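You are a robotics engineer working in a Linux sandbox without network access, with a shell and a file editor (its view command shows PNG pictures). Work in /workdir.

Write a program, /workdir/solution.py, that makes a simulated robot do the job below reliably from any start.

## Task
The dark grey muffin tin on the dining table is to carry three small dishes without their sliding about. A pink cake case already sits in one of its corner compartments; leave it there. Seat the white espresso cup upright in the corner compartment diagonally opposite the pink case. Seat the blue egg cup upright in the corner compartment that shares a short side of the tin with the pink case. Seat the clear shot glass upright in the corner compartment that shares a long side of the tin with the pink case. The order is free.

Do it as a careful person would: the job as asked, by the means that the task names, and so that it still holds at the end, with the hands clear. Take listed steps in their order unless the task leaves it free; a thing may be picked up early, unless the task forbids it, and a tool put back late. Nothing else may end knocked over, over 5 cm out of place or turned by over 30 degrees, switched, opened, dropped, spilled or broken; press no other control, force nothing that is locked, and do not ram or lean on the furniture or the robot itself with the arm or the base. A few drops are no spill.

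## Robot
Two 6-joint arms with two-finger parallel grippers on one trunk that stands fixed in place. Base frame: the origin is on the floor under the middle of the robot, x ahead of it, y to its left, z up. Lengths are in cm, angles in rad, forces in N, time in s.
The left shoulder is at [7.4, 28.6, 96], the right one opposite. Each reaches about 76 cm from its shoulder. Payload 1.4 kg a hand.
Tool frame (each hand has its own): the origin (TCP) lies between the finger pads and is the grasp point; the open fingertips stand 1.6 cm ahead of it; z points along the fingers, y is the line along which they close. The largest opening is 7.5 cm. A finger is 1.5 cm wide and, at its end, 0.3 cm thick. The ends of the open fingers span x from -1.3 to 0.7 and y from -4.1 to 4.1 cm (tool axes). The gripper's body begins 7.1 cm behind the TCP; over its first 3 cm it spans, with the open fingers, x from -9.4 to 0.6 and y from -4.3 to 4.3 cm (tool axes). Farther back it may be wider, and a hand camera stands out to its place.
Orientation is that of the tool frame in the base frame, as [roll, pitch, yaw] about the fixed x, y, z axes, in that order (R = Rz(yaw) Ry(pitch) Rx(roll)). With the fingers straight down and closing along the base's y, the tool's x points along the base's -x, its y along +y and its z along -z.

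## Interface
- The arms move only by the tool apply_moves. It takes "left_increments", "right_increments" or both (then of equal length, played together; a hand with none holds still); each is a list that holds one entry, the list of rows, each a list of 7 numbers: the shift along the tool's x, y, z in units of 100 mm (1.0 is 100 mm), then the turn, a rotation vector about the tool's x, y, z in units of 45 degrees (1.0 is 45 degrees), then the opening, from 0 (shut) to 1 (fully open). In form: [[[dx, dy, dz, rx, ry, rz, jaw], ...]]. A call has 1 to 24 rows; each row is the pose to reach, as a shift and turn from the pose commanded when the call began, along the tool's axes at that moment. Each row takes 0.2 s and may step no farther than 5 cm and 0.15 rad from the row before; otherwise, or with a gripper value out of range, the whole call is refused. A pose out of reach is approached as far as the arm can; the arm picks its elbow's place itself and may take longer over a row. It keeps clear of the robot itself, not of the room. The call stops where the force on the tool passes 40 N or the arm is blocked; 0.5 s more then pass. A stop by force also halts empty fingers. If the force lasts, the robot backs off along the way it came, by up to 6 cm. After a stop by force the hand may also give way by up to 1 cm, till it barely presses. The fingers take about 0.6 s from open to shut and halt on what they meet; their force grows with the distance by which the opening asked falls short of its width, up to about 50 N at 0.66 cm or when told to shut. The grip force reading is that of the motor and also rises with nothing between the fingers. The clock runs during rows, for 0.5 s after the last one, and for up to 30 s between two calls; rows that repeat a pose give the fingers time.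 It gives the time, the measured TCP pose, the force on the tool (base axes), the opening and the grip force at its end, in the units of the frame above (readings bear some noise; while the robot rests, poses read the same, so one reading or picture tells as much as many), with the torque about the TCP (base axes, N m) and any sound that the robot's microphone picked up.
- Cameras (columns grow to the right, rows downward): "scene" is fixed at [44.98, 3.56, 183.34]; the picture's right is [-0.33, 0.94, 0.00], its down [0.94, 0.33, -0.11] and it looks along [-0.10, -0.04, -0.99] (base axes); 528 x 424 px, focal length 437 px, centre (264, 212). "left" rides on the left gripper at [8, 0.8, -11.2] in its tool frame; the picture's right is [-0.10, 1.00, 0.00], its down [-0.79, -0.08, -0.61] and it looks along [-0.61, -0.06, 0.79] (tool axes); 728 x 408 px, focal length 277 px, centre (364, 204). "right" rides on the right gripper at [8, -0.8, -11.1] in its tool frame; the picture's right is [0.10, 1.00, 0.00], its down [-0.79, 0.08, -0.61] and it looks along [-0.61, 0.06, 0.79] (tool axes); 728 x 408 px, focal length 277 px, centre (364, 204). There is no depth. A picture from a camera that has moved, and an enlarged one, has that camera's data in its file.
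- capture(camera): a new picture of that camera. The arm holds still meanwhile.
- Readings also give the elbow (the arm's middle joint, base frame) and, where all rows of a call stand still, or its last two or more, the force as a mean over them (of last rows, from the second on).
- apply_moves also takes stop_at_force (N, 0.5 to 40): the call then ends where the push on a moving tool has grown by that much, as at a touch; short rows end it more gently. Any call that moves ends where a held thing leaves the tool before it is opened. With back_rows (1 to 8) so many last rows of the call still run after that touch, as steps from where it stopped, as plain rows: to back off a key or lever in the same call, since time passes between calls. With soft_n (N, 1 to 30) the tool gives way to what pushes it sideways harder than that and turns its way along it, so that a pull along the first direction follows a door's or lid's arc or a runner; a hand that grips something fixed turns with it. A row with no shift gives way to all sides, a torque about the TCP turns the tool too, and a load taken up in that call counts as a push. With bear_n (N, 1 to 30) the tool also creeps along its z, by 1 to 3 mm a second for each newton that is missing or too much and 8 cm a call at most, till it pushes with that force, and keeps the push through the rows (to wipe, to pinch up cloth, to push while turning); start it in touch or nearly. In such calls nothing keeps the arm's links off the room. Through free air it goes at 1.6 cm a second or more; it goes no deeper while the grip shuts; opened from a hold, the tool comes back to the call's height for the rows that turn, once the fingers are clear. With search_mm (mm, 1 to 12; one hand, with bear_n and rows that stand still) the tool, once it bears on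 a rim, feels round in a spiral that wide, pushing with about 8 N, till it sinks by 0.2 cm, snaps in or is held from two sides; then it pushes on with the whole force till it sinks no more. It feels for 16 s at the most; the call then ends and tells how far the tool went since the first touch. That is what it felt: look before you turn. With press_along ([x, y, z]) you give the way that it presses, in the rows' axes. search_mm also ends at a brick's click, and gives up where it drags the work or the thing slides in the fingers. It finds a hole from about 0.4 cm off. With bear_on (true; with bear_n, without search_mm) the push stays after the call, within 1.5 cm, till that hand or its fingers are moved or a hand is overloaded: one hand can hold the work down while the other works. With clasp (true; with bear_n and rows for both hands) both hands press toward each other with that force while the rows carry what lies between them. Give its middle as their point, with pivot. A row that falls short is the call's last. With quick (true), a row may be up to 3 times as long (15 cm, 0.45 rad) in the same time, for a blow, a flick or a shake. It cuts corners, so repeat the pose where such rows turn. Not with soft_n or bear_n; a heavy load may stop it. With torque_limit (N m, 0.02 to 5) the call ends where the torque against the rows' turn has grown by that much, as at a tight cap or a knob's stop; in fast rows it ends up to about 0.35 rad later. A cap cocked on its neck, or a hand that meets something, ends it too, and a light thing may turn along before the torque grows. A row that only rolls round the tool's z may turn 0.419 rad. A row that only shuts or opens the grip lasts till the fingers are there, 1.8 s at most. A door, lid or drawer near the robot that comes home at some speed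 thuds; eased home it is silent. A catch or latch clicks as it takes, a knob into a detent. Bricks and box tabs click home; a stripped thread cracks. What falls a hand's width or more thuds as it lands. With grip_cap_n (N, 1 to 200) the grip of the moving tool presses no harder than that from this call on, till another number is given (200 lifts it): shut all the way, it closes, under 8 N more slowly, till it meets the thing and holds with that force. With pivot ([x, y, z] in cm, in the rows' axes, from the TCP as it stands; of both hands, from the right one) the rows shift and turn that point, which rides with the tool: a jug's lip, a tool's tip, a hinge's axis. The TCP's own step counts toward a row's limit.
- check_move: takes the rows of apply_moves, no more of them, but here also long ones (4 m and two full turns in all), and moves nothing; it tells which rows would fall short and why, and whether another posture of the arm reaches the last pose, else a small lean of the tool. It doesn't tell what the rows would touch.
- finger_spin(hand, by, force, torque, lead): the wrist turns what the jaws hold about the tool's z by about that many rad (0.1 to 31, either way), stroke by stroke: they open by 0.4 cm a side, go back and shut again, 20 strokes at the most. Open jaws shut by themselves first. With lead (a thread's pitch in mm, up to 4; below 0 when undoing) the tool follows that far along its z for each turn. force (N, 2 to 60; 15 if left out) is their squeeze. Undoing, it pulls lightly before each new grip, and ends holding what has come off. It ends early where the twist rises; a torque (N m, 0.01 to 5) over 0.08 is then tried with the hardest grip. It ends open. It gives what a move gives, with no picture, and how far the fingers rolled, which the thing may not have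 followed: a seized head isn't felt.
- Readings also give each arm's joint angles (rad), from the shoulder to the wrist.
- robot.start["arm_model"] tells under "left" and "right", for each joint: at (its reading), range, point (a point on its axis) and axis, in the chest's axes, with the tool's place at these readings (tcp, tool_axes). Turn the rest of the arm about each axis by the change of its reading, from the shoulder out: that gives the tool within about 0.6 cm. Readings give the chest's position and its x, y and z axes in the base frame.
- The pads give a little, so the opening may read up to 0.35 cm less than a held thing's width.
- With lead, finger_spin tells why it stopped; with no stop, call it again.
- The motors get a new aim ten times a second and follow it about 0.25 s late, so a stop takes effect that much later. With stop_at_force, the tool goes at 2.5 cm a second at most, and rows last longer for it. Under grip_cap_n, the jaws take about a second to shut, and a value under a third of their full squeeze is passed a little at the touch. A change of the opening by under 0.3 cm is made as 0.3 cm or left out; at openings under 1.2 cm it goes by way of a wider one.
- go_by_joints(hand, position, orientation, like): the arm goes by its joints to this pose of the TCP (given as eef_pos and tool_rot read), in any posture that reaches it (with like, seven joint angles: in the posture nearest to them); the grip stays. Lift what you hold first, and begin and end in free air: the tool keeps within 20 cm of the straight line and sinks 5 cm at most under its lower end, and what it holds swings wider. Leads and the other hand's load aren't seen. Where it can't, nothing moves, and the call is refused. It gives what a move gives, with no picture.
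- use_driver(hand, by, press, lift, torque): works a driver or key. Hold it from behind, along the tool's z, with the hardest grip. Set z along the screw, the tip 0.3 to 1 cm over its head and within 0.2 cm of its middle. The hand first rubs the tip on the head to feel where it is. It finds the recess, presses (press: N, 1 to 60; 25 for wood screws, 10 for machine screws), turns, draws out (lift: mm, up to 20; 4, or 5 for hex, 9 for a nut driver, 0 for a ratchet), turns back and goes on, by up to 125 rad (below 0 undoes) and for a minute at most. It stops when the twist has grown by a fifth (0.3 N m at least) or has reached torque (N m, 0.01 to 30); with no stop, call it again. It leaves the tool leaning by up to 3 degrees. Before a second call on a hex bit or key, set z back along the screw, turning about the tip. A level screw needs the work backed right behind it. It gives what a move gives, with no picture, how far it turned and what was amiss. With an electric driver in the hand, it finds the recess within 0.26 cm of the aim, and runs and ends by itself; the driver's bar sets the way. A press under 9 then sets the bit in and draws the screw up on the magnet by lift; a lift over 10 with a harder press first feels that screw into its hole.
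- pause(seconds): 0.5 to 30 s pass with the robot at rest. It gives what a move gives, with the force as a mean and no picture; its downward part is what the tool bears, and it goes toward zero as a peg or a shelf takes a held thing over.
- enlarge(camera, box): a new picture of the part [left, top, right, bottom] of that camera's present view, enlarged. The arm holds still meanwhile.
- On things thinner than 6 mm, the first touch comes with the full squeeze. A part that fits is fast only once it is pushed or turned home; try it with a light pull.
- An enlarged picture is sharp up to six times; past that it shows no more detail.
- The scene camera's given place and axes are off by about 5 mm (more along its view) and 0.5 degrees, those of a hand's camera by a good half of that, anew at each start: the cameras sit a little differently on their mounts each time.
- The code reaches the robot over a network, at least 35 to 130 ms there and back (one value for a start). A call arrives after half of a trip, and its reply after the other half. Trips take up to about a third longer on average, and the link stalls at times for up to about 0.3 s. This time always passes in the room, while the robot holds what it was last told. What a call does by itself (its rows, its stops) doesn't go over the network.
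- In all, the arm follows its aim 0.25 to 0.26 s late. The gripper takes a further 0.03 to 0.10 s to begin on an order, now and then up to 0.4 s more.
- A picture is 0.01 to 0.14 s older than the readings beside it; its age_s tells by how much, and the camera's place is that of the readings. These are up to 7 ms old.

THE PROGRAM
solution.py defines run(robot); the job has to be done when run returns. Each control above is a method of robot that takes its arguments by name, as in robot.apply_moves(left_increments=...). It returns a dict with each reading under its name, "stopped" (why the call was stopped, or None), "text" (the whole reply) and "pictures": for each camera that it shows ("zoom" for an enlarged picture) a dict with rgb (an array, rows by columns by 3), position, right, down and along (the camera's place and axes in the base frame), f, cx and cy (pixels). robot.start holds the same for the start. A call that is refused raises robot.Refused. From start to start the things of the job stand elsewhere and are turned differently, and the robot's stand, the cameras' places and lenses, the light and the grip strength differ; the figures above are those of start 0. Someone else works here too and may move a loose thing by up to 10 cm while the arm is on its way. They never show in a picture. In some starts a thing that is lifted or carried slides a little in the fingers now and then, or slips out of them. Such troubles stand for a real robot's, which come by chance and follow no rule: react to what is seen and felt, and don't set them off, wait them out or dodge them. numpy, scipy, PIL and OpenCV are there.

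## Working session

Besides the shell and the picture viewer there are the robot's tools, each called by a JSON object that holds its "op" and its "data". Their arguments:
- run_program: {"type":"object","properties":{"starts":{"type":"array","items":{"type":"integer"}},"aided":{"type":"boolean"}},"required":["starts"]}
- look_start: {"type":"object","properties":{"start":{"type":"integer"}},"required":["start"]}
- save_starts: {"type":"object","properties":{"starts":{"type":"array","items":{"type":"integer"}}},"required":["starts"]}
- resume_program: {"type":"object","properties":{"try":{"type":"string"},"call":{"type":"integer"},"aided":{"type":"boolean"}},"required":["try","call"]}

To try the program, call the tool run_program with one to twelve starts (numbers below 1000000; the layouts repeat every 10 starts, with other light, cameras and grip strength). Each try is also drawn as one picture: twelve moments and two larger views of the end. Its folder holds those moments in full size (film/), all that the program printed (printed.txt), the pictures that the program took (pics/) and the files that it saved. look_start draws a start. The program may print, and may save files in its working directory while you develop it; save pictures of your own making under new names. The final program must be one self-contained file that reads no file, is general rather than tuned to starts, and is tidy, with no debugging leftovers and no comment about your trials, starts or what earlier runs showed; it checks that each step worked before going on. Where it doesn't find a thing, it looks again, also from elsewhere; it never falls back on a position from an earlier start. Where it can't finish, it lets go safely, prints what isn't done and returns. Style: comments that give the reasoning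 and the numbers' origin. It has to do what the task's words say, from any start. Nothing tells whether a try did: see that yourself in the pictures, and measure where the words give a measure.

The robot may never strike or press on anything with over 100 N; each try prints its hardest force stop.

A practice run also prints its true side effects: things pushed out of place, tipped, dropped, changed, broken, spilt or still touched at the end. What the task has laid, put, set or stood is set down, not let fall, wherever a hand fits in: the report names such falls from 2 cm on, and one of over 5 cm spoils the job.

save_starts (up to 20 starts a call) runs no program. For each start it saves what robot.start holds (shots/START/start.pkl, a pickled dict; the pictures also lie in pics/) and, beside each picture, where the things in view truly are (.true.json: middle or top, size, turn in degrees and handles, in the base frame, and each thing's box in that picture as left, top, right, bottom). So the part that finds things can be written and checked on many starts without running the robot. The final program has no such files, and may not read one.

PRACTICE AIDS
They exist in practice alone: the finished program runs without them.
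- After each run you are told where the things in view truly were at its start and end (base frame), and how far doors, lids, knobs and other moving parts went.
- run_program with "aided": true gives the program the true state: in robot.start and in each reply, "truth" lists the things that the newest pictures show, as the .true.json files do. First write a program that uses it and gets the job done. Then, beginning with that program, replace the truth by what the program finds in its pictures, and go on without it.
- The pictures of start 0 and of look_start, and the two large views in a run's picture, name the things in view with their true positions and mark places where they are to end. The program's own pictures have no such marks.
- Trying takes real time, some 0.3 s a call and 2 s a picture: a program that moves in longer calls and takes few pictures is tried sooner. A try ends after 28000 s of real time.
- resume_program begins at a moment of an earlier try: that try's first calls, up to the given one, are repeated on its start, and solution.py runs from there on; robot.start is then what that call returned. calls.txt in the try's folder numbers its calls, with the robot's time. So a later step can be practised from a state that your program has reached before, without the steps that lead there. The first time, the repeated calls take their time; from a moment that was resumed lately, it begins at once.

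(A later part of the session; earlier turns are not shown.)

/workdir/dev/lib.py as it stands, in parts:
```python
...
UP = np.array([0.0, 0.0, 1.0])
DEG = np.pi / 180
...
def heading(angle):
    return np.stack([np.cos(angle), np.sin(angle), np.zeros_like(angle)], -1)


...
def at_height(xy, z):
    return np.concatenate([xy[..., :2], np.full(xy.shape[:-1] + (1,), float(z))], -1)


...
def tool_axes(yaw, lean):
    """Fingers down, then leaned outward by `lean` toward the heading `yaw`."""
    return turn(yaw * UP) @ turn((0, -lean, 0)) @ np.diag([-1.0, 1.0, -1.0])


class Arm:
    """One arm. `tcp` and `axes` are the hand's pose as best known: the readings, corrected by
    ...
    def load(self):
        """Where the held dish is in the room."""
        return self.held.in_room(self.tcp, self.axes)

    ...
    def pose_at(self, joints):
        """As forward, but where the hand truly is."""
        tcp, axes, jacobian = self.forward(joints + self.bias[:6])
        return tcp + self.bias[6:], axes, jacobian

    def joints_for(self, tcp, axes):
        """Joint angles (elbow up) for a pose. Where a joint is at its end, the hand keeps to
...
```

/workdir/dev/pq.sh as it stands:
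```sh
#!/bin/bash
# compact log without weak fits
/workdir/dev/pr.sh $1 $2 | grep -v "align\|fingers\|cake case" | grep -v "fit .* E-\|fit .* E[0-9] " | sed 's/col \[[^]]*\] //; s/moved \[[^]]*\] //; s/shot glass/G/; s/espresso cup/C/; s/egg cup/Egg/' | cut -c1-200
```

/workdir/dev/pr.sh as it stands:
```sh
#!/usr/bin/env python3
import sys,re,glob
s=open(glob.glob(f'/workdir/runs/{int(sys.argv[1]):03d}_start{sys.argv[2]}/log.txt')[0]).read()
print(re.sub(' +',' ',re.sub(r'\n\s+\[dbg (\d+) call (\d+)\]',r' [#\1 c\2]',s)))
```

{"op": "run_program", "data": {"starts": [51,53,54,56,57,58], "aided": true}}

```text
start 51: the program ran to its end; ended at 374 s after 226 calls; force stops 0; side effects: none; picture: runs/022_start51/film.png
truly, at the start (base frame, cm): espresso cup middle [46.0, -29.0, 78.8], turned -90.0 degrees; muffin tin top [52.3, -17.0, 76.5], turned -90.0 degrees; egg cup middle [44.1, 19.1, 78.4], turned 95.0 degrees; muffin tin top [52.3, 7.0, 76.5], turned -90.0 degrees; shot glass middle [38.1, -30.1, 78.8], turned -90.0 degrees; muffin tin top [35.7, -17.0, 76.4], turned -90.0 degrees; cake case middle [35.7, 7.0, 78.1], turned -90.0 degrees; muffin tin middle [44.0, -5.0, 77.7], turned -90.0 degrees
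truly, at the end (base frame, cm): espresso cup middle [52.3, -16.9, 79.9], turned -11.0 degrees; muffin tin top [52.4, -16.9, 76.5], turned -90.0 degrees; egg cup middle [52.4, 7.0, 78.9], turned 73.0 degrees; muffin tin top [52.3, 7.1, 76.5], turned -90.0 degrees; shot glass middle [35.6, -17.0, 79.2], turned 63.0 degrees; muffin tin top [35.7, -17.0, 76.4], turned -90.0 degrees
Starting afresh, as SCEN let go.
Starting afresh, as SCEN let go.
Starting afresh, as SCEN let go.
Starting afresh, as a pose is out of reach.

start 53: the program ran to its end; ended at 685 s after 410 calls; force stops 0; side effects: none; picture: runs/022_start53/film.png
truly, at the start (base frame, cm): espresso cup middle [50.4, -28.3, 78.8], turned 94.0 degrees; muffin tin top [57.3, -17.0, 76.5], turned -90.0 degrees; egg cup middle [43.2, 24.0, 78.4], turned -103.0 degrees; muffin tin top [57.3, 7.0, 76.5], turned -90.0 degrees; shot glass middle [36.9, -27.9, 78.8], turned -173.0 degrees; muffin tin top [40.7, -17.0, 76.4], turned -90.0 degrees; cake case middle [40.7, 7.0, 78.1], turned -90.0 degrees; muffin tin middle [49.0, -5.0, 77.7], turned -90.0 degrees
truly, at the end (base frame, cm): espresso cup middle [57.3, -17.0, 79.9], turned -145.0 degrees; muffin tin top [57.3, -17.0, 76.6], turned -90.0 degrees; egg cup middle [57.5, 6.9, 79.0], turned 158.0 degrees; muffin tin top [57.3, 7.0, 76.6], turned -90.0 degrees; shot glass middle [40.6, -17.0, 79.2], turned -39.0 degrees; muffin tin top [40.7, -17.0, 76.4], turned -90.0 degrees
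Starting afresh, as SCEN let go.
Starting afresh, as SCEN let go.
Starting afresh, as the shot glass is not as it seemed.
Starting afresh, as SCEN let go.
Starting afresh, as stopped in row 7 (right hand): the held thing left the tool; the commanded pose is now the measured one.
Starting afresh, as the shot glass is not as it seemed.
Starting afresh, as the shot glass is not as it seemed.

start 54: the program ran to its end; ended at 419 s after 236 calls; force stops 0; side effects: none; picture: runs/022_start54/film.png
truly, at the start (base frame, cm): espresso cup middle [46.0, -28.2, 78.8], turned 49.0 degrees; muffin tin top [52.3, -17.0, 76.5], turned -90.0 degrees; egg cup middle [48.7, 32.4, 78.4], turned 135.0 degrees; muffin tin top [52.3, 7.0, 76.5], turned -90.0 degrees; shot glass middle [32.9, -30.1, 78.8], turned -16.0 degrees; muffin tin top [35.7, -17.0, 76.4], turned -90.0 degrees; cake case middle [35.7, 7.0, 78.1], turned -90.0 degrees; muffin tin middle [44.0, -5.0, 77.7], turned -90.0 degrees
truly, at the end (base frame, cm): espresso cup middle [52.3, -17.0, 79.9], turned 103.0 degrees; muffin tin top [52.3, -17.0, 76.5], turned -90.0 degrees; egg cup middle [52.4, 6.9, 78.9], turned 71.0 degrees; muffin tin top [52.3, 7.0, 76.5], turned -90.0 degrees; shot glass middle [35.8, -16.9, 79.2], turned 176.0 degrees; muffin tin top [35.7, -17.0, 76.4], turned -90.0 degrees
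Starting afresh, as SCEN let go.
Starting afresh, as SCEN let go.
Starting afresh, as the arm falls short.
Starting afresh, as SCEN let go.
Starting afresh, as a pose is out of reach.

start 56: the program ran to its end; ended at 215 s after 134 calls; force stops 0; side effects: espresso cup tipped; picture: runs/022_start56/film.png
truly, at the start (base frame, cm): espresso cup middle [49.7, -27.9, 78.8], turned -25.0 degrees; muffin tin top [57.3, -17.0, 76.5], turned -90.0 degrees; egg cup middle [49.8, 18.5, 78.4], turned -174.0 degrees; muffin tin top [57.3, 7.0, 76.5], turned -90.0 degrees; shot glass middle [39.4, -33.0, 78.8], turned 104.0 degrees; muffin tin top [40.7, -17.0, 76.4], turned -90.0 degrees; cake case middle [40.7, 7.0, 78.1], turned -90.0 degrees; muffin tin middle [49.0, -5.0, 77.7], turned -90.0 degrees
truly, at the end (base frame, cm): espresso cup middle [54.7, -29.2, 78.7], turned -120.0 degrees; muffin tin top [57.3, -17.0, 76.5], turned -90.0 degrees; egg cup middle [46.9, 27.3, 78.4], turned 147.0 degrees; muffin tin top [57.3, 7.0, 76.5], turned -90.0 degrees; shot glass middle [40.7, -17.0, 79.2], turned 87.0 degrees; muffin tin top [40.7, -17.0, 76.4], turned -90.0 degrees; muffin tin middle [49.0, -5.0, 77.7], turned -90.0 degrees; cake case middle [40.7, 7.0, 78.3], turned -90.0 degrees
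Starting afresh, as the egg cup is not where it was.
Starting afresh, as SCEN let go.
Starting afresh, as SCEN let go.
Starting afresh, as SCEN let go.
Starting afresh, as a pose is out of reach.
Starting afresh, as a pose is out of reach.
Starting afresh, as a pose is out of reach.
Starting afresh, as a pose is out of reach.
Starting afresh, as a pose is out of reach.
Starting afresh, as a pose is out of reach.
Starting afresh, as a pose is out of reach.
Not done: the egg cup was not seen upright in its compartment.
Not done: the espresso cup was not seen upright in its compartment.

start 57: the program ran to its end; ended at 723 s after 409 calls; force stops 0; side effects: none; picture: runs/022_start57/film.png
truly, at the start (base frame, cm): espresso cup middle [52.1, -28.9, 78.8], turned 97.0 degrees; muffin tin top [62.3, -17.0, 76.5], turned -90.0 degrees; egg cup middle [54.4, 29.4, 78.4], turned -28.0 degrees; muffin tin top [62.3, 7.0, 76.5], turned -90.0 degrees; shot glass middle [44.5, -34.0, 78.8], turned 80.0 degrees; muffin tin top [45.7, -17.0, 76.4], turned -90.0 degrees; cake case middle [45.7, 7.0, 78.1], turned -90.0 degrees; muffin tin middle [54.0, -5.0, 77.7], turned -90.0 degrees
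truly, at the end (base frame, cm): espresso cup middle [60.1, -22.3, 79.8], turned 114.0 degrees; muffin tin top [60.1, -22.3, 76.5], turned -95.0 degrees; egg cup middle [62.5, 1.5, 78.9], turned -69.0 degrees; muffin tin top [62.3, 1.6, 76.5], turned -95.0 degrees; shot glass middle [43.7, -20.6, 79.2], turned 5.0 degrees; muffin tin top [43.5, -20.7, 76.4], turned -95.0 degrees
Starting afresh, as the egg cup is not where it was.
Starting afresh, as SCEN let go.
Starting afresh, as SCEN let go.
Starting afresh, as the shot glass is not where it was.
Starting afresh, as SCEN let go.
Starting afresh, as the tin is not where it was.

start 58: the program ran to its end; ended at 683 s after 423 calls; force stops 0; side effects: none; picture: runs/022_start58/film.png
truly, at the start (base frame, cm): espresso cup middle [51.0, -29.0, 78.8], turned -90.0 degrees; muffin tin top [57.3, -17.0, 76.5], turned -90.0 degrees; egg cup middle [42.0, 32.2, 78.4], turned -100.0 degrees; muffin tin top [57.3, 7.0, 76.5], turned -90.0 degrees; shot glass middle [38.5, -35.2, 78.8], turned 155.0 degrees; muffin tin top [40.7, -17.0, 76.4], turned -90.0 degrees; cake case middle [40.7, 7.0, 78.1], turned -90.0 degrees; muffin tin middle [49.0, -5.0, 77.7], turned -90.0 degrees
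truly, at the end (base frame, cm): espresso cup middle [57.3, -16.9, 79.9], turned -108.0 degrees; muffin tin top [57.3, -16.9, 76.5], turned -90.0 degrees; egg cup middle [57.3, 7.0, 78.9], turned -173.0 degrees; muffin tin top [57.3, 7.1, 76.5], turned -90.0 degrees; shot glass middle [40.7, -17.0, 79.2], turned -151.0 degrees; muffin tin top [40.7, -17.0, 76.4], turned -90.0 degrees
Starting afresh, as the egg cup is not where it was.
Starting afresh, as SCEN let go.
Starting afresh, as SCEN let go.
Starting afresh, as the arm is held up.
Starting afresh, as SCEN let go.
Starting afresh, as the shot glass cannot be put back.
Starting afresh, as stopped in row 1 (right hand): the held thing left the tool; the commanded pose is now the measured one.
```

```bash
cd /workdir; cat > dev/ps.sh <<'EOF'
#!/bin/bash
# story only
/workdir/dev/pq.sh $1 $2 | grep -v "fit \|held \[\|grip error\| new " | cut -c1-170
EOF
chmod +x dev/ps.sh; dev/ps.sh 22 56 | grep -v "cake" | tail -120
```

```text
ADVANCE Egg
 move left [42.6 -0.5 92.5] miss [ 0.11 -0.07 0.12] gap 7.49 elbow 1.16
 move left [48.2 17.9 89.2] miss [-0.23 0.01 -0.05] gap 7.49 elbow 1.28
 PLAN stage 0 cost 1.6 goal [57.6 5.9 78.8] tilt 0 left grip [-0.2 0. -0. ] pitch 30 z [ 0.48 -0.13 -0.87] y [0.26 0.97 0. ] gap 6.0
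 TRUTH Egg [46.7, 25.2, 78.4] tilt 0 c12
 move left [47. 18.3 85.9] miss [-0.07 -0. -0.14] gap 7.49 elbow 1.94
TROUBLE the Egg is not where it was
 move left [44. 19. 91.] miss [-0.27 0.14 -0.38] gap 6.03 elbow 1.96
 move left [23.4 50.7 98. ] miss [ 0. -0.02 0.01] gap 7.49 elbow 1.85
SURVEY tin [49.35 -6.1 79.35] [-0.004 1. 0. ]
 HINTS Egg [([46.9, 24.0, 78.4], 0, 59), ([49.9, 17.3, 78.4], 0, 0)]
 HINTS C [([50.2, -29.1, 78.8], 0, 95)]
 HINTS G [([39.8, -34.2, 78.8], 0, 42)] [#16 c23]
ADVANCE Egg
 move left [45.1 24.3 89.2] miss [ 0.04 0.06 -0.01] gap 7.49 elbow 1.56
 PLAN stage 0 cost 1.6 goal [57.6 5.9 78.8] tilt 0 left grip [-0.2 0. -0. ] pitch 30 z [ 0.5 -0. -0.87] y [0. 1. 0.] gap 6.0
 move left [43.9 23.9 85.9] miss [-0.11 0.09 -0.1 ] gap 7.49 elbow 2.13
 move left [45.4 24. 83.3] miss [0.01 0. 0.09] gap 6.01 elbow 2.10
 move left [46.9 24.1 80.7] miss [-0.04 -0. -0.1 ] gap 6.01 elbow 2.07
 TRUTH Egg [46.7, 25.1, 78.4] tilt 0 c37
 gap 4.42
 PLAN stage 0 cost 1.1 goal [57.6 5.9 78.8] tilt 0 left grip [-0.3 0. -0.2] pitch 30 z [ 0.43 -0.25 -0.87] y [0.5 0.87 0. ] gap 5.7
 TRUTH Egg [46.5, 25.2, 82.3] tilt 2 c38
 move left [47.1 24. 85.4] miss [-0.17 0.09 -0.26] gap 4.5 elbow 2.00
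SCEN table Egg at [49.2 23.3 79.4] tilt 35 way -45
 TRUTH Egg [48.6, 25.0, 80.0] tilt 35 c39
 move left [49.9 22.5 82.4] miss [ 0.08 0. -0.04] gap 4.45 elbow 1.08
 TRUTH Egg [48.6, 25.0, 79.1] tilt 34 c40
 move left [49.9 22.5 81.2] miss [ 0.06 -0.01 0.15] gap 4.45 elbow 1.10
 TRUTH Egg [46.9, 27.3, 78.4] tilt 0 c41
TROUBLE SCEN let go
 move left [49.8 21.6 87.3] miss [ 0.07 0.23 -0.08] gap 7.46 elbow 0.95
 move left [23.4 50.7 98. ] miss [ 0.12 0.12 -0.02] gap 7.46 elbow 1.86
SURVEY tin [49.35 -6.1 79.35] [-0.004 1. 0. ]
 HINTS Egg [([47.1, 26.2, 78.4], 0, 63), ([49.4, 22.8, 79.0], 33, 0)]
 HINTS C [([50.2, -29.1, 78.8], 0, 95)]
 HINTS G [([39.8, -34.2, 78.8], 0, 41)] [#33 c48]
ADVANCE G
 move right [43.7 -9.2 93.1] miss [0.06 0.19 0.09] gap 7.49 elbow 1.14
 move right [ 37.9 -34. 89.6] miss [-0.04 -0. -0.13] gap 7.49 elbow 1.92
 PLAN stage 0 cost 0.1 goal [ 41.1 -18.1 79.2] tilt 0 right grip [ 0. 0. -0.7] pitch 0 z [ 0. 0. -1.] y [0. 1. 0.] gap 6.1
 move right [ 39.9 -34.2 86.8] miss [-0.03 0. 0.11] gap 7.49 elbow 1.70
 move right [ 39.9 -34.1 83.9] miss [-0.08 0. -0.01] gap 6.01 elbow 1.76
 move right [ 40. -34.1 80.9] miss [-0.03 0.14 -0.04] gap 6.01 elbow 1.80
 TRUTH G [39.4, -32.8, 78.8] tilt 0 c64
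 gap 4.24
 PLAN stage 0 cost 0.1 goal [ 41.1 -18.1 79.2] tilt 0 right grip [-0. 0. -0.7] pitch 0 z [ 0. 0. -1.] y [-0.5 0.87 0. ] gap 5.9
 TRUTH G [39.3, -32.8, 83.7] tilt 0 c65
 move right [ 39.7 -34. 85.7] miss [-0.03 -0.03 -0.04] gap 4.21 elbow 1.71
SCEN table G at [ 40.4 -35.9 79.5] tilt 31 way 112
 TRUTH G [39.2, -33.5, 81.4] tilt 15 c66
 TRUTH G [39.8, -34.6, 80.7] tilt 31 c67
 move right [ 40. -34.9 82.4] miss [-0.08 0.06 -0.18] gap 4.21 elbow 2.11
 TRUTH G [39.7, -34.6, 79.5] tilt 31 c68
 move right [ 40. -34.9 81.3] miss [-0.19 0.04 -0.29] gap 4.21 elbow 2.13
 TRUTH G [40.4, -36.5, 78.8] tilt 0 c69
TROUBLE SCEN let go
 move right [ 38.6 -32. 86.1] miss [ 0.02 -0.06 0.01] gap 7.49 elbow 2.05
 move right [ 23.4 -50.7 98. ] miss [0.04 0.04 0.07] gap 7.49 elbow 1.93
SURVEY tin [49.35 -6.1 79.35] [-0.004 1. 0. ]
 HINTS Egg [([47.1, 26.2, 78.4], 0, 63)]
 HINTS C [([50.2, -29.1, 78.8], 0, 95)]
 HINTS G [([41.4, -38.7, 79.0], 30, 35)] [#46 c75]
ADVANCE G
 move right [ 39.6 -38.2 92.3] miss [ 0.1 -0.12 -0.06] gap 7.49 elbow 1.74
 PLAN stage 0 cost 0.1 goal [ 41.1 -18.1 79.2] tilt 0 right grip [ 0. 0. -0.7] pitch 0 z [ 0. 0. -1.] y [0. 1. 0.] gap 6.1
 move right [ 41. -37.6 92.5] miss [-0.01 0.01 0.04] gap 7.49 elbow 1.46
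 move right [ 41. -37.6 86.8] miss [ 0.03 -0.06 -0. ] gap 5.98 elbow 1.62
 move right [ 41. -37.6 83.9] miss [ 0.07 -0.03 -0.09] gap 5.98 elbow 1.67
 move right [ 41. -37.6 80.9] miss [-0.01 -0. 0.13] gap 5.98 elbow 1.72
 gap 4.39
 PLAN stage 0 cost 0.0 goal [ 41.1 -18.1 79.2] tilt 0 right grip [ 0. 0. -0.5] pitch 0 z [ 0. 0. -1.] y [-0.5 0.87 0. ] gap 6.0
 TRUTH G [40.3, -36.5, 83.8] tilt 1 c91
 move right [ 40.7 -37.7 85.8] miss [-0.01 0.08 -0.04] gap 4.37 elbow 1.63
 TRUTH G [40.3, -36.5, 83.9] tilt 1 c93
 PLAN stage 0 cost 0.5 goal [ 41.1 -18.1 79.2] tilt 0 right grip [-0. -0. -0.9] pitch -1 z [-0.02 -0.02 -1. ] y [-0.5 0.87 -0.01] gap 5.7
 TRUTH G [40.5, -17.1, 83.5] tilt 1 c94
 move right [ 41.1 -18.2 85.4] miss [-0.15 -0.06 -0.09] gap 4.37 elbow 1.50
 TRUTH G [40.4, -16.9, 82.6] tilt 2 c97
 move right [ 40.9 -18.3 84.7] miss [-0.07 -0. -0.22] gap 4.37 elbow 1.57
 TRUTH G [40.5, -17.1, 80.2] tilt 2 c100
 move right [ 40.9 -18.3 82.1] miss [-0.03 -0.12 -0.05] gap 4.37 elbow 1.62
 TRUTH G [40.5, -17.1, 79.2] tilt 2 c103
 move right [ 40.9 -18.3 80.9] miss [ 0.01 -0.01 0.22] gap 4.37 elbow 1.62
 down [-0.03 0.01 -0.01]
 TRUTH G [40.5, -17.0, 79.4] tilt 2 c106
 TRUTH G [40.7, -17.0, 79.2] tilt 0 c107
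 move right [ 40.9 -18.2 87.3] miss [ 0.08 -0.06 0.16] gap 5.77 elbow 1.50
 move right [ 23.4 -50.7 98. ] miss [-0.03 -0.08 0.36] gap 7.46 elbow 1.92
SURVEY tin [49.35 -6.1 79.35] [-0.004 1. 0. ]
 HINTS Egg [([47.1, 26.2, 78.4], 0, 63)]
 HINTS C [([50.1, -29.1, 78.8], 0, 94)] [#77 c115]
ADVANCE C
 move right [ 48.2 -29.2 93.3] miss [-0.02 -0.01 0.16] gap 7.46 elbow 1.24
 PLAN stage 0 cost 0.7 goal [ 57.7 -18.1 79.9] tilt 0 right grip [-0.4 0. -0.6] pitch 25 z [ 0.42 -0. -0.91] y [0. 1. 0.] gap 7.7
 move right [ 47.5 -29. 86.2] miss [0.14 0.02 0.21] gap 7.46 elbow 1.85
 move right [ 48.8 -29. 83.5] miss [0.03 0.09 0.05] gap 7.46 elbow 1.84
 move right [ 50.1 -29. 80.8] miss [ 0.02 -0.06 0.08] gap 7.46 elbow 1.82
 TRUTH C [49.7, -27.8, 78.8] tilt 0 c129
 gap 6.01
 PLAN stage 0 cost 0.4 goal [ 57.7 -18.1 79.9] tilt 0 right grip [-0.3 0. -0.6] pitch 25 z [ 0.41 0.11 -0.91] y [-0.26 0.97 0. ] gap 7.7
 TRUTH C [49.2, -27.9, 83.1] tilt 1 c130
 move right [ 50.2 -29. 85.7] miss [-0.4 -0.09 -0.42] gap 6.01 elbow 1.75
SCEN table C at [ 52.2 -28.5 79.6] tilt 37 way -54
 TRUTH C [51.7, -27.5, 80.3] tilt 37 c131
 move right [ 52.9 -29.5 82.4] miss [-0.13 -0.04 -0.31] gap 6.01 elbow 0.90
 TRUTH C [51.9, -27.6, 79.4] tilt 36 c132
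 move right [ 52.9 -29.5 81.3] miss [ 0.13 -0.17 -0.1 ] gap 6.01 elbow 0.90
 TRUTH C [54.7, -29.2, 78.8] tilt 86 c133
TROUBLE SCEN let go
 TRUTH C [54.7, -29.2, 78.7] tilt 86 c134
 move right [ 52.9 -31.5 86.9] miss [-0.03 0.14 0.09] gap 7.49 elbow 0.71
TROUBLE a pose is out of reach
TROUBLE a pose is out of reach
TROUBLE a pose is out of reach
TROUBLE a pose is out of reach
TROUBLE a pose is out of reach
TROUBLE a pose is out of reach
TROUBLE a pose is out of reach
```

```bash
cd /workdir/dev; cat > t15.py <<'EOF'
from fits import *
import pickle
class R: start=pickle.load(open('/workdir/shots/46/start.pkl','rb'))
arm=Arm(R,'right')
last=json.loads(open('/workdir/runs/022_start56/joints.jsonl').readlines()[-1])
arm.joints=np.array(last[-1]); print(arm.joints, arm.tcp, arm.axes, arm.low, arm.high)
yaw=-50*DEG
tcp, axes = at_height(arm.base + 27 * heading(yaw), 98), tool_axes(yaw / 2, 15 * DEG)
joints=np.linspace(arm.joints,arm.joints_for(tcp,axes),8)
p,r,_=arm.pose_at(joints)
for lift in (0,2,4,6,10):
    print(lift); print(arm.joints_for(p+lift*UP,r))
EOF
python3 t15.py; cd ..; dev/ps.sh 22 51 | grep -B14 -A6 "out of reach";  dev/ps.sh 22 54 | grep -B10 -A4 "out of reach\|falls short"
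```

```text
 move right [ 45.4 -28.4 80.8] miss [0.02 0.06 0.18] gap 7.45 elbow 1.84
 gap 6.05
 PLAN stage 0 cost 0.1 goal [ 51.7 -16.4 79.9] tilt 0 right grip [-0.2 0. -0.5] pitch 15 z [ 0.25 0.07 -0.97] y [-0.26 0.97 0. ] gap 7.7
 TRUTH C [45.6, -29.0, 83.1] tilt 1 c171
 move right [ 45.3 -28.4 85.8] miss [-0.29 -0.03 -0.5 ] gap 6.05 elbow 1.75
SCEN table C at [ 47.3 -28.9 79.6] tilt 32 way -47
 TRUTH C [48.1, -29.8, 80.3] tilt 30 c172
 move right [ 48. -29.8 82.7] miss [ 0.09 -0.15 -0.22] gap 6.05 elbow 0.98
 TRUTH C [48.2, -29.7, 79.3] tilt 31 c173
 move right [ 48. -29.8 81.5] miss [ 0.23 -0.12 -0.11] gap 6.05 elbow 0.99
 TRUTH C [47.8, -29.3, 79.2] tilt 20 c174
TROUBLE SCEN let go
 TRUTH C [47.2, -28.5, 78.8] tilt 0 c175
 move right [ 48.8 -32. 87. ] miss [ 0.4 0.04 -0.33] gap 7.45 elbow 0.71
TROUBLE a pose is out of reach
 move right [ 49.8 -34.2 92.2] miss [ 0.8 -0.28 -0.01] gap 7.45 elbow 0.68
 move right [ 50.6 -34.5 95.1] miss [ 0.09 -0.08 -0.48] gap 7.45 elbow 0.71
 move right [ 23.4 -50.7 98. ] miss [ 0.14 -0.11 0.04] gap 7.45 elbow 1.86
SURVEY tin [43.41 -4.37 79.35] [0.001 1. 0. ]
 HINTS C [([46.7, -28.0, 78.8], 0, 105), ([46.4, -27.6, 79.1], 34, 13)] [#106 c183]
ADVANCE C
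 TRUTH G [35.4, -16.9, 82.6] tilt 0 c143
 move right [ 35.3 -16.2 84.6] miss [0.04 0.03 0.07] gap 4.45 elbow 2.82
 TRUTH G [35.1, -17.1, 79.8] tilt 1 c146
 move right [ 35. -16.2 82. ] miss [-0.17 -0.06 -0.19] gap 4.45 elbow 2.86
 TRUTH G [35.7, -16.9, 79.2] tilt 1 c149
 move right [ 35. -16.2 80.8] miss [0.37 0.17 0.47] gap 4.45 elbow 2.87
 down [0.45 0.24 0.23]
 TRUTH Egg [52.4, 6.8, 79.0] tilt 0 c152
 TRUTH Egg [52.4, 6.8, 78.9] tilt 0 c153
 TRUTH G [35.7, -16.9, 79.2] tilt 0 c153
TROUBLE the arm falls short
 move right [ 32.5 -16.6 93.7] miss [0.02 0. 0.19] gap 5.95 elbow 2.68
 move right [ 23.3 -50.7 98. ] miss [-0.28 -0.08 0.04] gap 5.95 elbow 1.88
SURVEY tin [43.99 -4.08 79.35] [0.004 1. 0. ]
 HINTS C [([45.9, -27.3, 78.8], 0, 87)]
--
 TRUTH C [45.7, -28.2, 83.1] tilt 1 c177
 move right [ 46. -27.3 85.7] miss [-0.21 -0.04 -0.43] gap 6.0 elbow 1.73
SCEN table C at [ 48.1 -26.9 79.6] tilt 33 way 57
 TRUTH C [48.2, -27.9, 80.4] tilt 33 c178
 move right [ 48.6 -26.1 82.5] miss [ 0.03 0.12 -0.28] gap 6.0 elbow 1.00
 TRUTH C [48.3, -27.8, 79.4] tilt 33 c179
 move right [ 48.6 -26.1 81.4] miss [ 0.12 0.22 -0.13] gap 6.0 elbow 1.01
 TRUTH C [46.9, -29.3, 78.8] tilt 0 c180
TROUBLE SCEN let go
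 move right [ 49.1 -23.8 86.7] miss [ 0.06 0.02 -0.03] gap 7.5 elbow 0.76
TROUBLE a pose is out of reach
 move right [ 49.6 -21.7 92.3] miss [-0.23 0.02 -0.39] gap 7.5 elbow 0.71
 move right [ 23.3 -50.7 98. ] miss [ 0.07 -0.3 0.55] gap 7.5 elbow 1.86
SURVEY tin [43.99 -4.08 79.35] [0.003 1. 0. ]
 HINTS C [([46.9, -28.5, 78.8], 0, 90), ([46.7, -27.6, 79.1], 32, -19)]Traceback (most recent call last):
  File "/workdir/dev/t15.py", line 3, in <module>
    class R: start=pickle.load(open('/workdir/shots/46/start.pkl','rb'))
  File "/workdir/dev/t15.py", line 3, in R
    class R: start=pickle.load(open('/workdir/shots/46/start.pkl','rb'))
                               ~~~~^^^^^^^^^^^^^^^^^^^^^^^^^^^^^^^^^^^^
FileNotFoundError: [Errno 2] No such file or directory: '/workdir/shots/46/start.pkl'
```

```bash
cd /workdir/dev; ls ../shots | tr '\n' ' '; sed -i 's#shots/46#shots/6#' t15.py; python3 t15.py; cd ..; dev/ps.sh 22 54 | grep -B60 "falls short" | grep "PLAN\|TRUTH G\|ADV" | tail -22
```

```text
0 1 10 11 12 13 14 15 16 17 18 19 2 20 21 22 23 24 25 26 27 28 29 3 30 31 32 33 34 35 36 37 38 39 4 5 6 7 8 9 [-0.15  1.07  0.71  1.38  1.25  0.37] [ 52.43 -30.35  86.76] [[-0.87  0.49  0.03]
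 [ 0.48  0.82  0.31]
 [ 0.13  0.29 -0.95]] [-2.55 -1.51  0.7  -1.51  0.06 -2.03] [2.99 2.03 3.02 1.51 3.08 2.03]
0
[[-0.15  1.07  0.71  1.38  1.25  0.37]
 [-0.26  0.91  0.87  1.34  1.28  0.25]
 [-0.36  0.75  1.04  1.3   1.31  0.14]
 [-0.46  0.58  1.21  1.26  1.34  0.03]
 [-0.56  0.42  1.38  1.22  1.37 -0.09]
 [-0.67  0.25  1.55  1.18  1.4  -0.2 ]
 [-0.77  0.09  1.72  1.14  1.43 -0.31]
 [-0.87 -0.08  1.88  1.1   1.46 -0.42]]
2
[[-0.15  1.03  0.7   1.4   1.25  0.37]
 [-0.26  0.92  0.78  1.43  1.28  0.25]
 [-0.36  0.75  0.95  1.38  1.31  0.14]
 [-0.46  0.59  1.12  1.34  1.34  0.03]
 [-0.56  0.42  1.29  1.3   1.37 -0.09]
 [-0.67  0.26  1.46  1.26  1.4  -0.2 ]
 [-0.77  0.09  1.63  1.22  1.43 -0.31]
 [-0.87 -0.07  1.8   1.17  1.46 -0.42]]
4
[[  nan   nan   nan   nan   nan   nan]
 [-0.26  0.92  0.7   1.49  1.28  0.26]
 [-0.36  0.77  0.84  1.48  1.31  0.14]
 [-0.46  0.6   1.02  1.43  1.34  0.03]
 [-0.56  0.43  1.2   1.38  1.37 -0.09]
 [-0.67  0.27  1.37  1.34  1.4  -0.2 ]
 [-0.77  0.1   1.54  1.3   1.43 -0.31]
 [-0.87 -0.06  1.71  1.25  1.46 -0.42]]
6
[[  nan   nan   nan   nan   nan   nan]
 [-0.29  0.88  0.7   1.51  1.21  0.32]
 [-0.36  0.75  0.8   1.51  1.31  0.15]
 [-0.46  0.61  0.92  1.51  1.34  0.03]
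 [-0.56  0.46  1.08  1.48  1.37 -0.09]
 [-0.67  0.29  1.26  1.43  1.4  -0.2 ]
 [-0.77  0.12  1.44  1.38  1.43 -0.31]
 [-0.87 -0.05  1.62  1.33  1.46 -0.42]]
10
[[  nan   nan   nan   nan   nan   nan]
 [-0.3   0.8   0.7   1.51  1.17  0.37]
 [  nan   nan   nan   nan   nan   nan]
 [  nan   nan   nan   nan   nan   nan]
 [-0.57  0.4   1.    1.51  1.37 -0.07]
 [-0.67  0.26  1.13  1.51  1.4  -0.19]
 [-0.77  0.13  1.26  1.51  1.43 -0.31]
 [-0.87  0.    1.4   1.5   1.46 -0.42]]
ADVANCE G
 PLAN stage 0 cost 0.1 goal [ 35.7 -16. 79.2] tilt 0 right grip [ 0. 0. -0.7] pitch 0 z [ 0. 0. -1.] y [0. 1. 0.] gap 6.1
 PLAN stage 0 cost 0.1 goal [ 35.7 -16. 79.2] tilt 0 right grip [-0.1 0. -0.6] pitch 0 z [ 0. 0. -1.] y [-0.5 0.87 0. ] gap 5.9
 TRUTH G [32.9, -30.1, 83.5] tilt 0 c107
 TRUTH G [33.0, -30.8, 81.7] tilt 16 c108
 TRUTH G [35.0, -30.2, 80.4] tilt 33 c109
 TRUTH G [35.0, -30.1, 79.3] tilt 33 c110
 TRUTH G [34.9, -33.1, 78.0] tilt 84 c111
 TRUTH G [34.7, -33.2, 77.9] tilt 85 c112
ADVANCE G
 PLAN stage 2 cost 102.7 goal [ 35.7 -16. 79.2] tilt 0 right grip [-0.8 0. -0.3] pitch 55 z [-0. 0.5 -0.87] y [ 1. 0.01 -0. ] gap 6.1
 TRUTH G [34.7, -33.1, 77.9] tilt 85 c134
 PLAN stage 0 cost 1.5 goal [ 35.7 -16. 79.2] tilt 0 right grip [-0.8 0. -0.2] pitch 55 z [ 0.71 0.41 -0.57] y [-0.5 0.87 0. ] gap 6.0
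 TRUTH G [34.9, -33.2, 82.7] tilt 85 c135
 PLAN stage 0 cost 1.6 goal [ 35.7 -16. 79.2] tilt 0 right grip [-0.8 0. -0.3] pitch 56 z [ 0.8 0.21 -0.56] y [-0.25 0.97 0.02] gap 5.9
 TRUTH G [34.9, -28.4, 83.4] tilt 62 c138
 TRUTH G [35.8, -23.5, 83.7] tilt 33 c139
 TRUTH G [35.4, -17.1, 83.4] tilt 2 c140
 TRUTH G [35.4, -16.9, 82.6] tilt 0 c143
 TRUTH G [35.1, -17.1, 79.8] tilt 1 c146
 TRUTH G [35.7, -16.9, 79.2] tilt 1 c149
 TRUTH G [35.7, -16.9, 79.2] tilt 0 c153
```

```bash
cd /workdir; dev/ps.sh 22 57 | grep -v "^ move" | awk '/ADVANCE C/{f=1} f' | head -120
```

```text
ADVANCE C
 PLAN stage 0 cost 1.1 goal [ 62.7 -16.3 79.9] tilt 0 right grip [-0.5 0. -0.6] pitch 30 z [ 0.5 -0. -0.87] y [0. 1. 0.] gap 7.7
 TRUTH C [53.0, -28.8, 78.8] tilt 0 c191
 gap 6.03
 PLAN stage 0 cost 0.6 goal [ 62.7 -16.3 79.9] tilt 0 right grip [-0.5 0. -0.6] pitch 30 z [ 0.49 0.13 -0.86] y [-0.26 0.97 0. ] gap 7.7
 TRUTH C [52.6, -28.8, 83.0] tilt 1 c192
SCEN table C at [ 55.5 -28.7 79.6] tilt 41 way 88
 TRUTH C [53.3, -29.8, 81.6] tilt 24 c193
 TRUTH C [54.9, -29.4, 80.4] tilt 42 c194
 TRUTH C [54.9, -29.4, 79.3] tilt 42 c195
 TRUTH C [55.9, -26.4, 78.7] tilt 86 c196
TROUBLE SCEN let go
SURVEY tin [54.39 -4.29 79.35] [-0.003 1. 0. ]
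 HINTS Egg [([58.2, 32.2, 78.2], 85, 62)]
 HINTS C [([56.3, -25.7, 78.9], 85, 64), ([56.1, -28.4, 79.1], 44, -12)]
 HINTS G [([46.1, -16.2, 79.1], 2, 35)] [#135 c203]
ADVANCE C
 PLAN stage 2 cost 5.0 goal [ 50. -40.4 78.9] tilt 85 right grip [1.6 0. 0.4] pitch -95 z [ 0.02 0.17 -0.98] y [ 0.99 -0.1 0. ] gap 7.7
 TRUTH C [56.0, -26.4, 78.7] tilt 86 c222
 gap 5.99
 PLAN stage 2 cost 3.6 goal [ 50. -40.4 78.9] tilt 85 right grip [1.5 0. 0.5] pitch -95 z [ 0. 0.17 -0.98] y [ 1. -0. 0.] gap 7.7
 TRUTH C [55.8, -26.4, 83.1] tilt 86 c223
 PLAN stage 2 cost 3.6 goal [ 50. -40.4 78.9] tilt 85 right grip [1.5 0. 0.5] pitch -95 z [ 0. 0.17 -0.98] y [1. 0.01 0. ] gap 7.7
 TRUTH C [49.7, -40.9, 83.0] tilt 86 c226
 TRUTH C [49.7, -41.0, 83.0] tilt 86 c228
 TRUTH C [49.7, -41.0, 79.8] tilt 84 c229
 TRUTH C [49.7, -41.1, 78.7] tilt 86 c232
 down [ 0.13 0.07 -0.05]
 TRUTH C [49.9, -41.1, 78.8] tilt 86 c235
 TRUTH C [49.9, -41.1, 78.7] tilt 86 c236
SURVEY tin [54.39 -4.29 79.35] [-0.003 1. 0. ]
 HINTS Egg [([58.2, 32.2, 78.2], 85, 63)]
 HINTS C [([50.4, -40.5, 78.9], 85, 71)]
 HINTS G [([46.1, -16.2, 79.2], 3, 36)] [#160 c245]
ADVANCE C
 PLAN stage 0 cost 2.9 goal [ 62.7 -16.3 79.9] tilt 0 right grip [-0.8 0. -0.3] pitch 50 z [ 0.01 -0.57 -0.82] y [-1. -0.01 -0. ] gap 7.7
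 TRUTH C [49.8, -41.2, 78.7] tilt 86 c261
 gap 6.06
 PLAN stage 0 cost 1.2 goal [ 62.7 -16.3 79.9] tilt 0 right grip [-0.8 0. -0.2] pitch 50 z [ 0.66 0.38 -0.64] y [-0.5 0.87 0. ] gap 7.7
 TRUTH C [49.7, -41.2, 83.5] tilt 86 c262
 TRUTH C [49.6, -41.2, 83.5] tilt 86 c263
 PLAN stage 0 cost 1.3 goal [ 62.7 -16.3 79.9] tilt 0 right grip [-0.7 0. -0.3] pitch 51 z [ 0.68 0.39 -0.62] y [-0.48 0.88 0.03] gap 7.7
 TRUTH C [52.1, -35.7, 82.7] tilt 64 c265
 TRUTH C [57.1, -27.6, 83.1] tilt 34 c266
 TRUTH C [61.7, -17.1, 84.2] tilt 1 c267
 TRUTH C [61.5, -17.0, 82.1] tilt 1 c270
 TRUTH C [62.0, -16.9, 82.6] tilt 0 c271
 TRUTH C [62.1, -16.9, 81.1] tilt 1 c274
 TRUTH C [62.3, -17.0, 79.9] tilt 1 c277
 TRUTH G [45.9, -16.9, 79.2] tilt 0 c277
 down [ 0.08 -0.01 -0.05]
SURVEY tin [54.38 -4.26 79.35] [-0.003 1. 0. ]
 HINTS Egg [([58.2, 32.3, 78.2], 85, 63)]
 HINTS G [([46.1, -16.2, 79.2], 4, 35)] [#187 c289]
ADVANCE Egg
 PLAN stage 0 cost 5.9 goal [62.6 7.8 78.8] tilt 0 left grip [-0.4 0. 0.6] pitch 60 z [ 0.17 0.45 -0.88] y [0.96 0.14 0.26] gap 6.0
 TRUTH Egg [57.9, 31.4, 78.1] tilt 86 c305
 gap 4.47
 PLAN stage 0 cost 1.8 goal [62.6 7.8 78.8] tilt 0 left grip [-0.4 0. 0.5] pitch 60 z [ 0.61 -0.61 -0.5 ] y [0.71 0.71 0. ] gap 6.0
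 TRUTH Egg [57.6, 31.4, 82.2] tilt 86 c306
 PLAN stage 0 cost 1.9 goal [62.6 7.8 78.8] tilt 0 left grip [-0.3 -0. 0.5] pitch 61 z [ 0.62 -0.62 -0.49] y [0.71 0.7 0.01] gap 6.0
 TRUTH Egg [61.2, 20.8, 82.4] tilt 46 c309
 TRUTH C [60.1, -22.2, 79.8] tilt 1 c310
 TRUTH Egg [62.4, 9.1, 81.4] tilt 4 c310
 TRUTH G [43.6, -20.6, 79.2] tilt 0 c310
 TRUTH muffin tin [52.8, -9.5, 77.7] tilt 0 c310
 TRUTH Egg [62.3, 9.1, 81.5] tilt 4 c313
 TRUTH Egg [61.5, 9.1, 81.7] tilt 6 c314
 TRUTH Egg [60.4, 7.9, 82.2] tilt 6 c317
 TRUTH C [60.1, -22.1, 79.8] tilt 1 c318
 TRUTH Egg [60.6, 20.7, 83.8] tilt 45 c318
 TRUTH Egg [57.6, 31.0, 82.5] tilt 85 c319
 TRUTH Egg [57.7, 31.1, 78.5] tilt 85 c322
 TRUTH Egg [57.6, 31.2, 78.8] tilt 85 c323
 TRUTH Egg [58.0, 31.0, 78.2] tilt 85 c326
 down [0.1 0.04 0.11]
 TRUTH Egg [58.0, 31.1, 78.2] tilt 85 c329
 TRUTH Egg [57.8, 31.1, 78.2] tilt 86 c330
TROUBLE the tin is not where it was
SURVEY tin [53.19 -8.79 79.35] [0.083 0.997 0. ]
 HINTS Egg [([58.1, 32.0, 78.2], 85, 64)]
 HINTS C [([60.5, -21.4, 79.2], 3, 72), ([61.7, -14.2, 80.3], 4, -8)]
 HINTS G [([44.0, -19.8, 79.2], 4, 39), ([47.6, -16.3, 82.1], 4, -6)] [#224 c342]
ADVANCE C
SURVEY tin [53.19 -8.79 79.35] [0.083 0.997 0. ]
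 HINTS Egg [([58.1, 32.0, 78.2], 85, 65)]
 HINTS G [([44.0, -19.8, 79.2], 6, 35)] [#230 c349]
ADVANCE Egg
 PLAN stage 0 cost 5.7 goal [62.5 2.5 78.8] tilt 0 left grip [-0.4 0. 0.6] pitch 60 z [ 0.18 0.45 -0.88] y [0.96 0.13 0.26] gap 6.0
 TRUTH Egg [57.9, 31.1, 78.3] tilt 86 c366
 gap 4.47
 PLAN stage 0 cost 1.8 goal [62.5 2.5 78.8] tilt 0 left grip [-0.4 0. 0.4] pitch 60 z [ 0.61 -0.61 -0.5 ] y [0.71 0.71 0. ] gap 6.0
 TRUTH Egg [57.9, 31.1, 82.6] tilt 86 c367
 PLAN stage 0 cost 1.8 goal [62.5 2.5 78.8] tilt 0 left grip [-0.4 -0. 0.4] pitch 60 z [ 0.61 -0.61 -0.5 ] y [ 0.7 0.72 -0.03] gap 6.0
 TRUTH Egg [61.9, 18.3, 82.8] tilt 47 c370
 TRUTH Egg [61.7, 1.9, 82.4] tilt 2 c371
 TRUTH Egg [61.9, 1.7, 82.5] tilt 1 c374
 TRUTH Egg [61.9, 1.7, 79.9] tilt 1 c377
 TRUTH C [60.1, -22.3, 79.8] tilt 1 c380
 TRUTH Egg [62.5, 1.5, 78.9] tilt 1 c380
 TRUTH G [43.7, -20.6, 79.2] tilt 0 c380
 TRUTH muffin tin [52.9, -9.6, 77.7] tilt 0 c380
 TRUTH Egg [62.5, 1.5, 79.0] tilt 1 c382
 down [-0.2 -0.26 0.16]
 TRUTH Egg [62.5, 1.5, 78.9] tilt 0 c384
SURVEY tin [53.29 -8.86 79.35] [0.09 0.996 0. ]
 HINTS Egg [([62.9, 2.3, 78.7], 0, 66)]
 HINTS G [([44.0, -19.8, 79.3], 7, 35)] [#258 c394]
ADVANCE Egg
SURVEY tin [53.29 -8.86 79.35] [0.09 0.996 0. ]
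 HINTS G [([44.0, -19.8, 79.2], 6, 34)] [#267 c403]
ADVANCE G
SURVEY tin [53.29 -8.86 79.35] [0.09 0.996 0. ]
```

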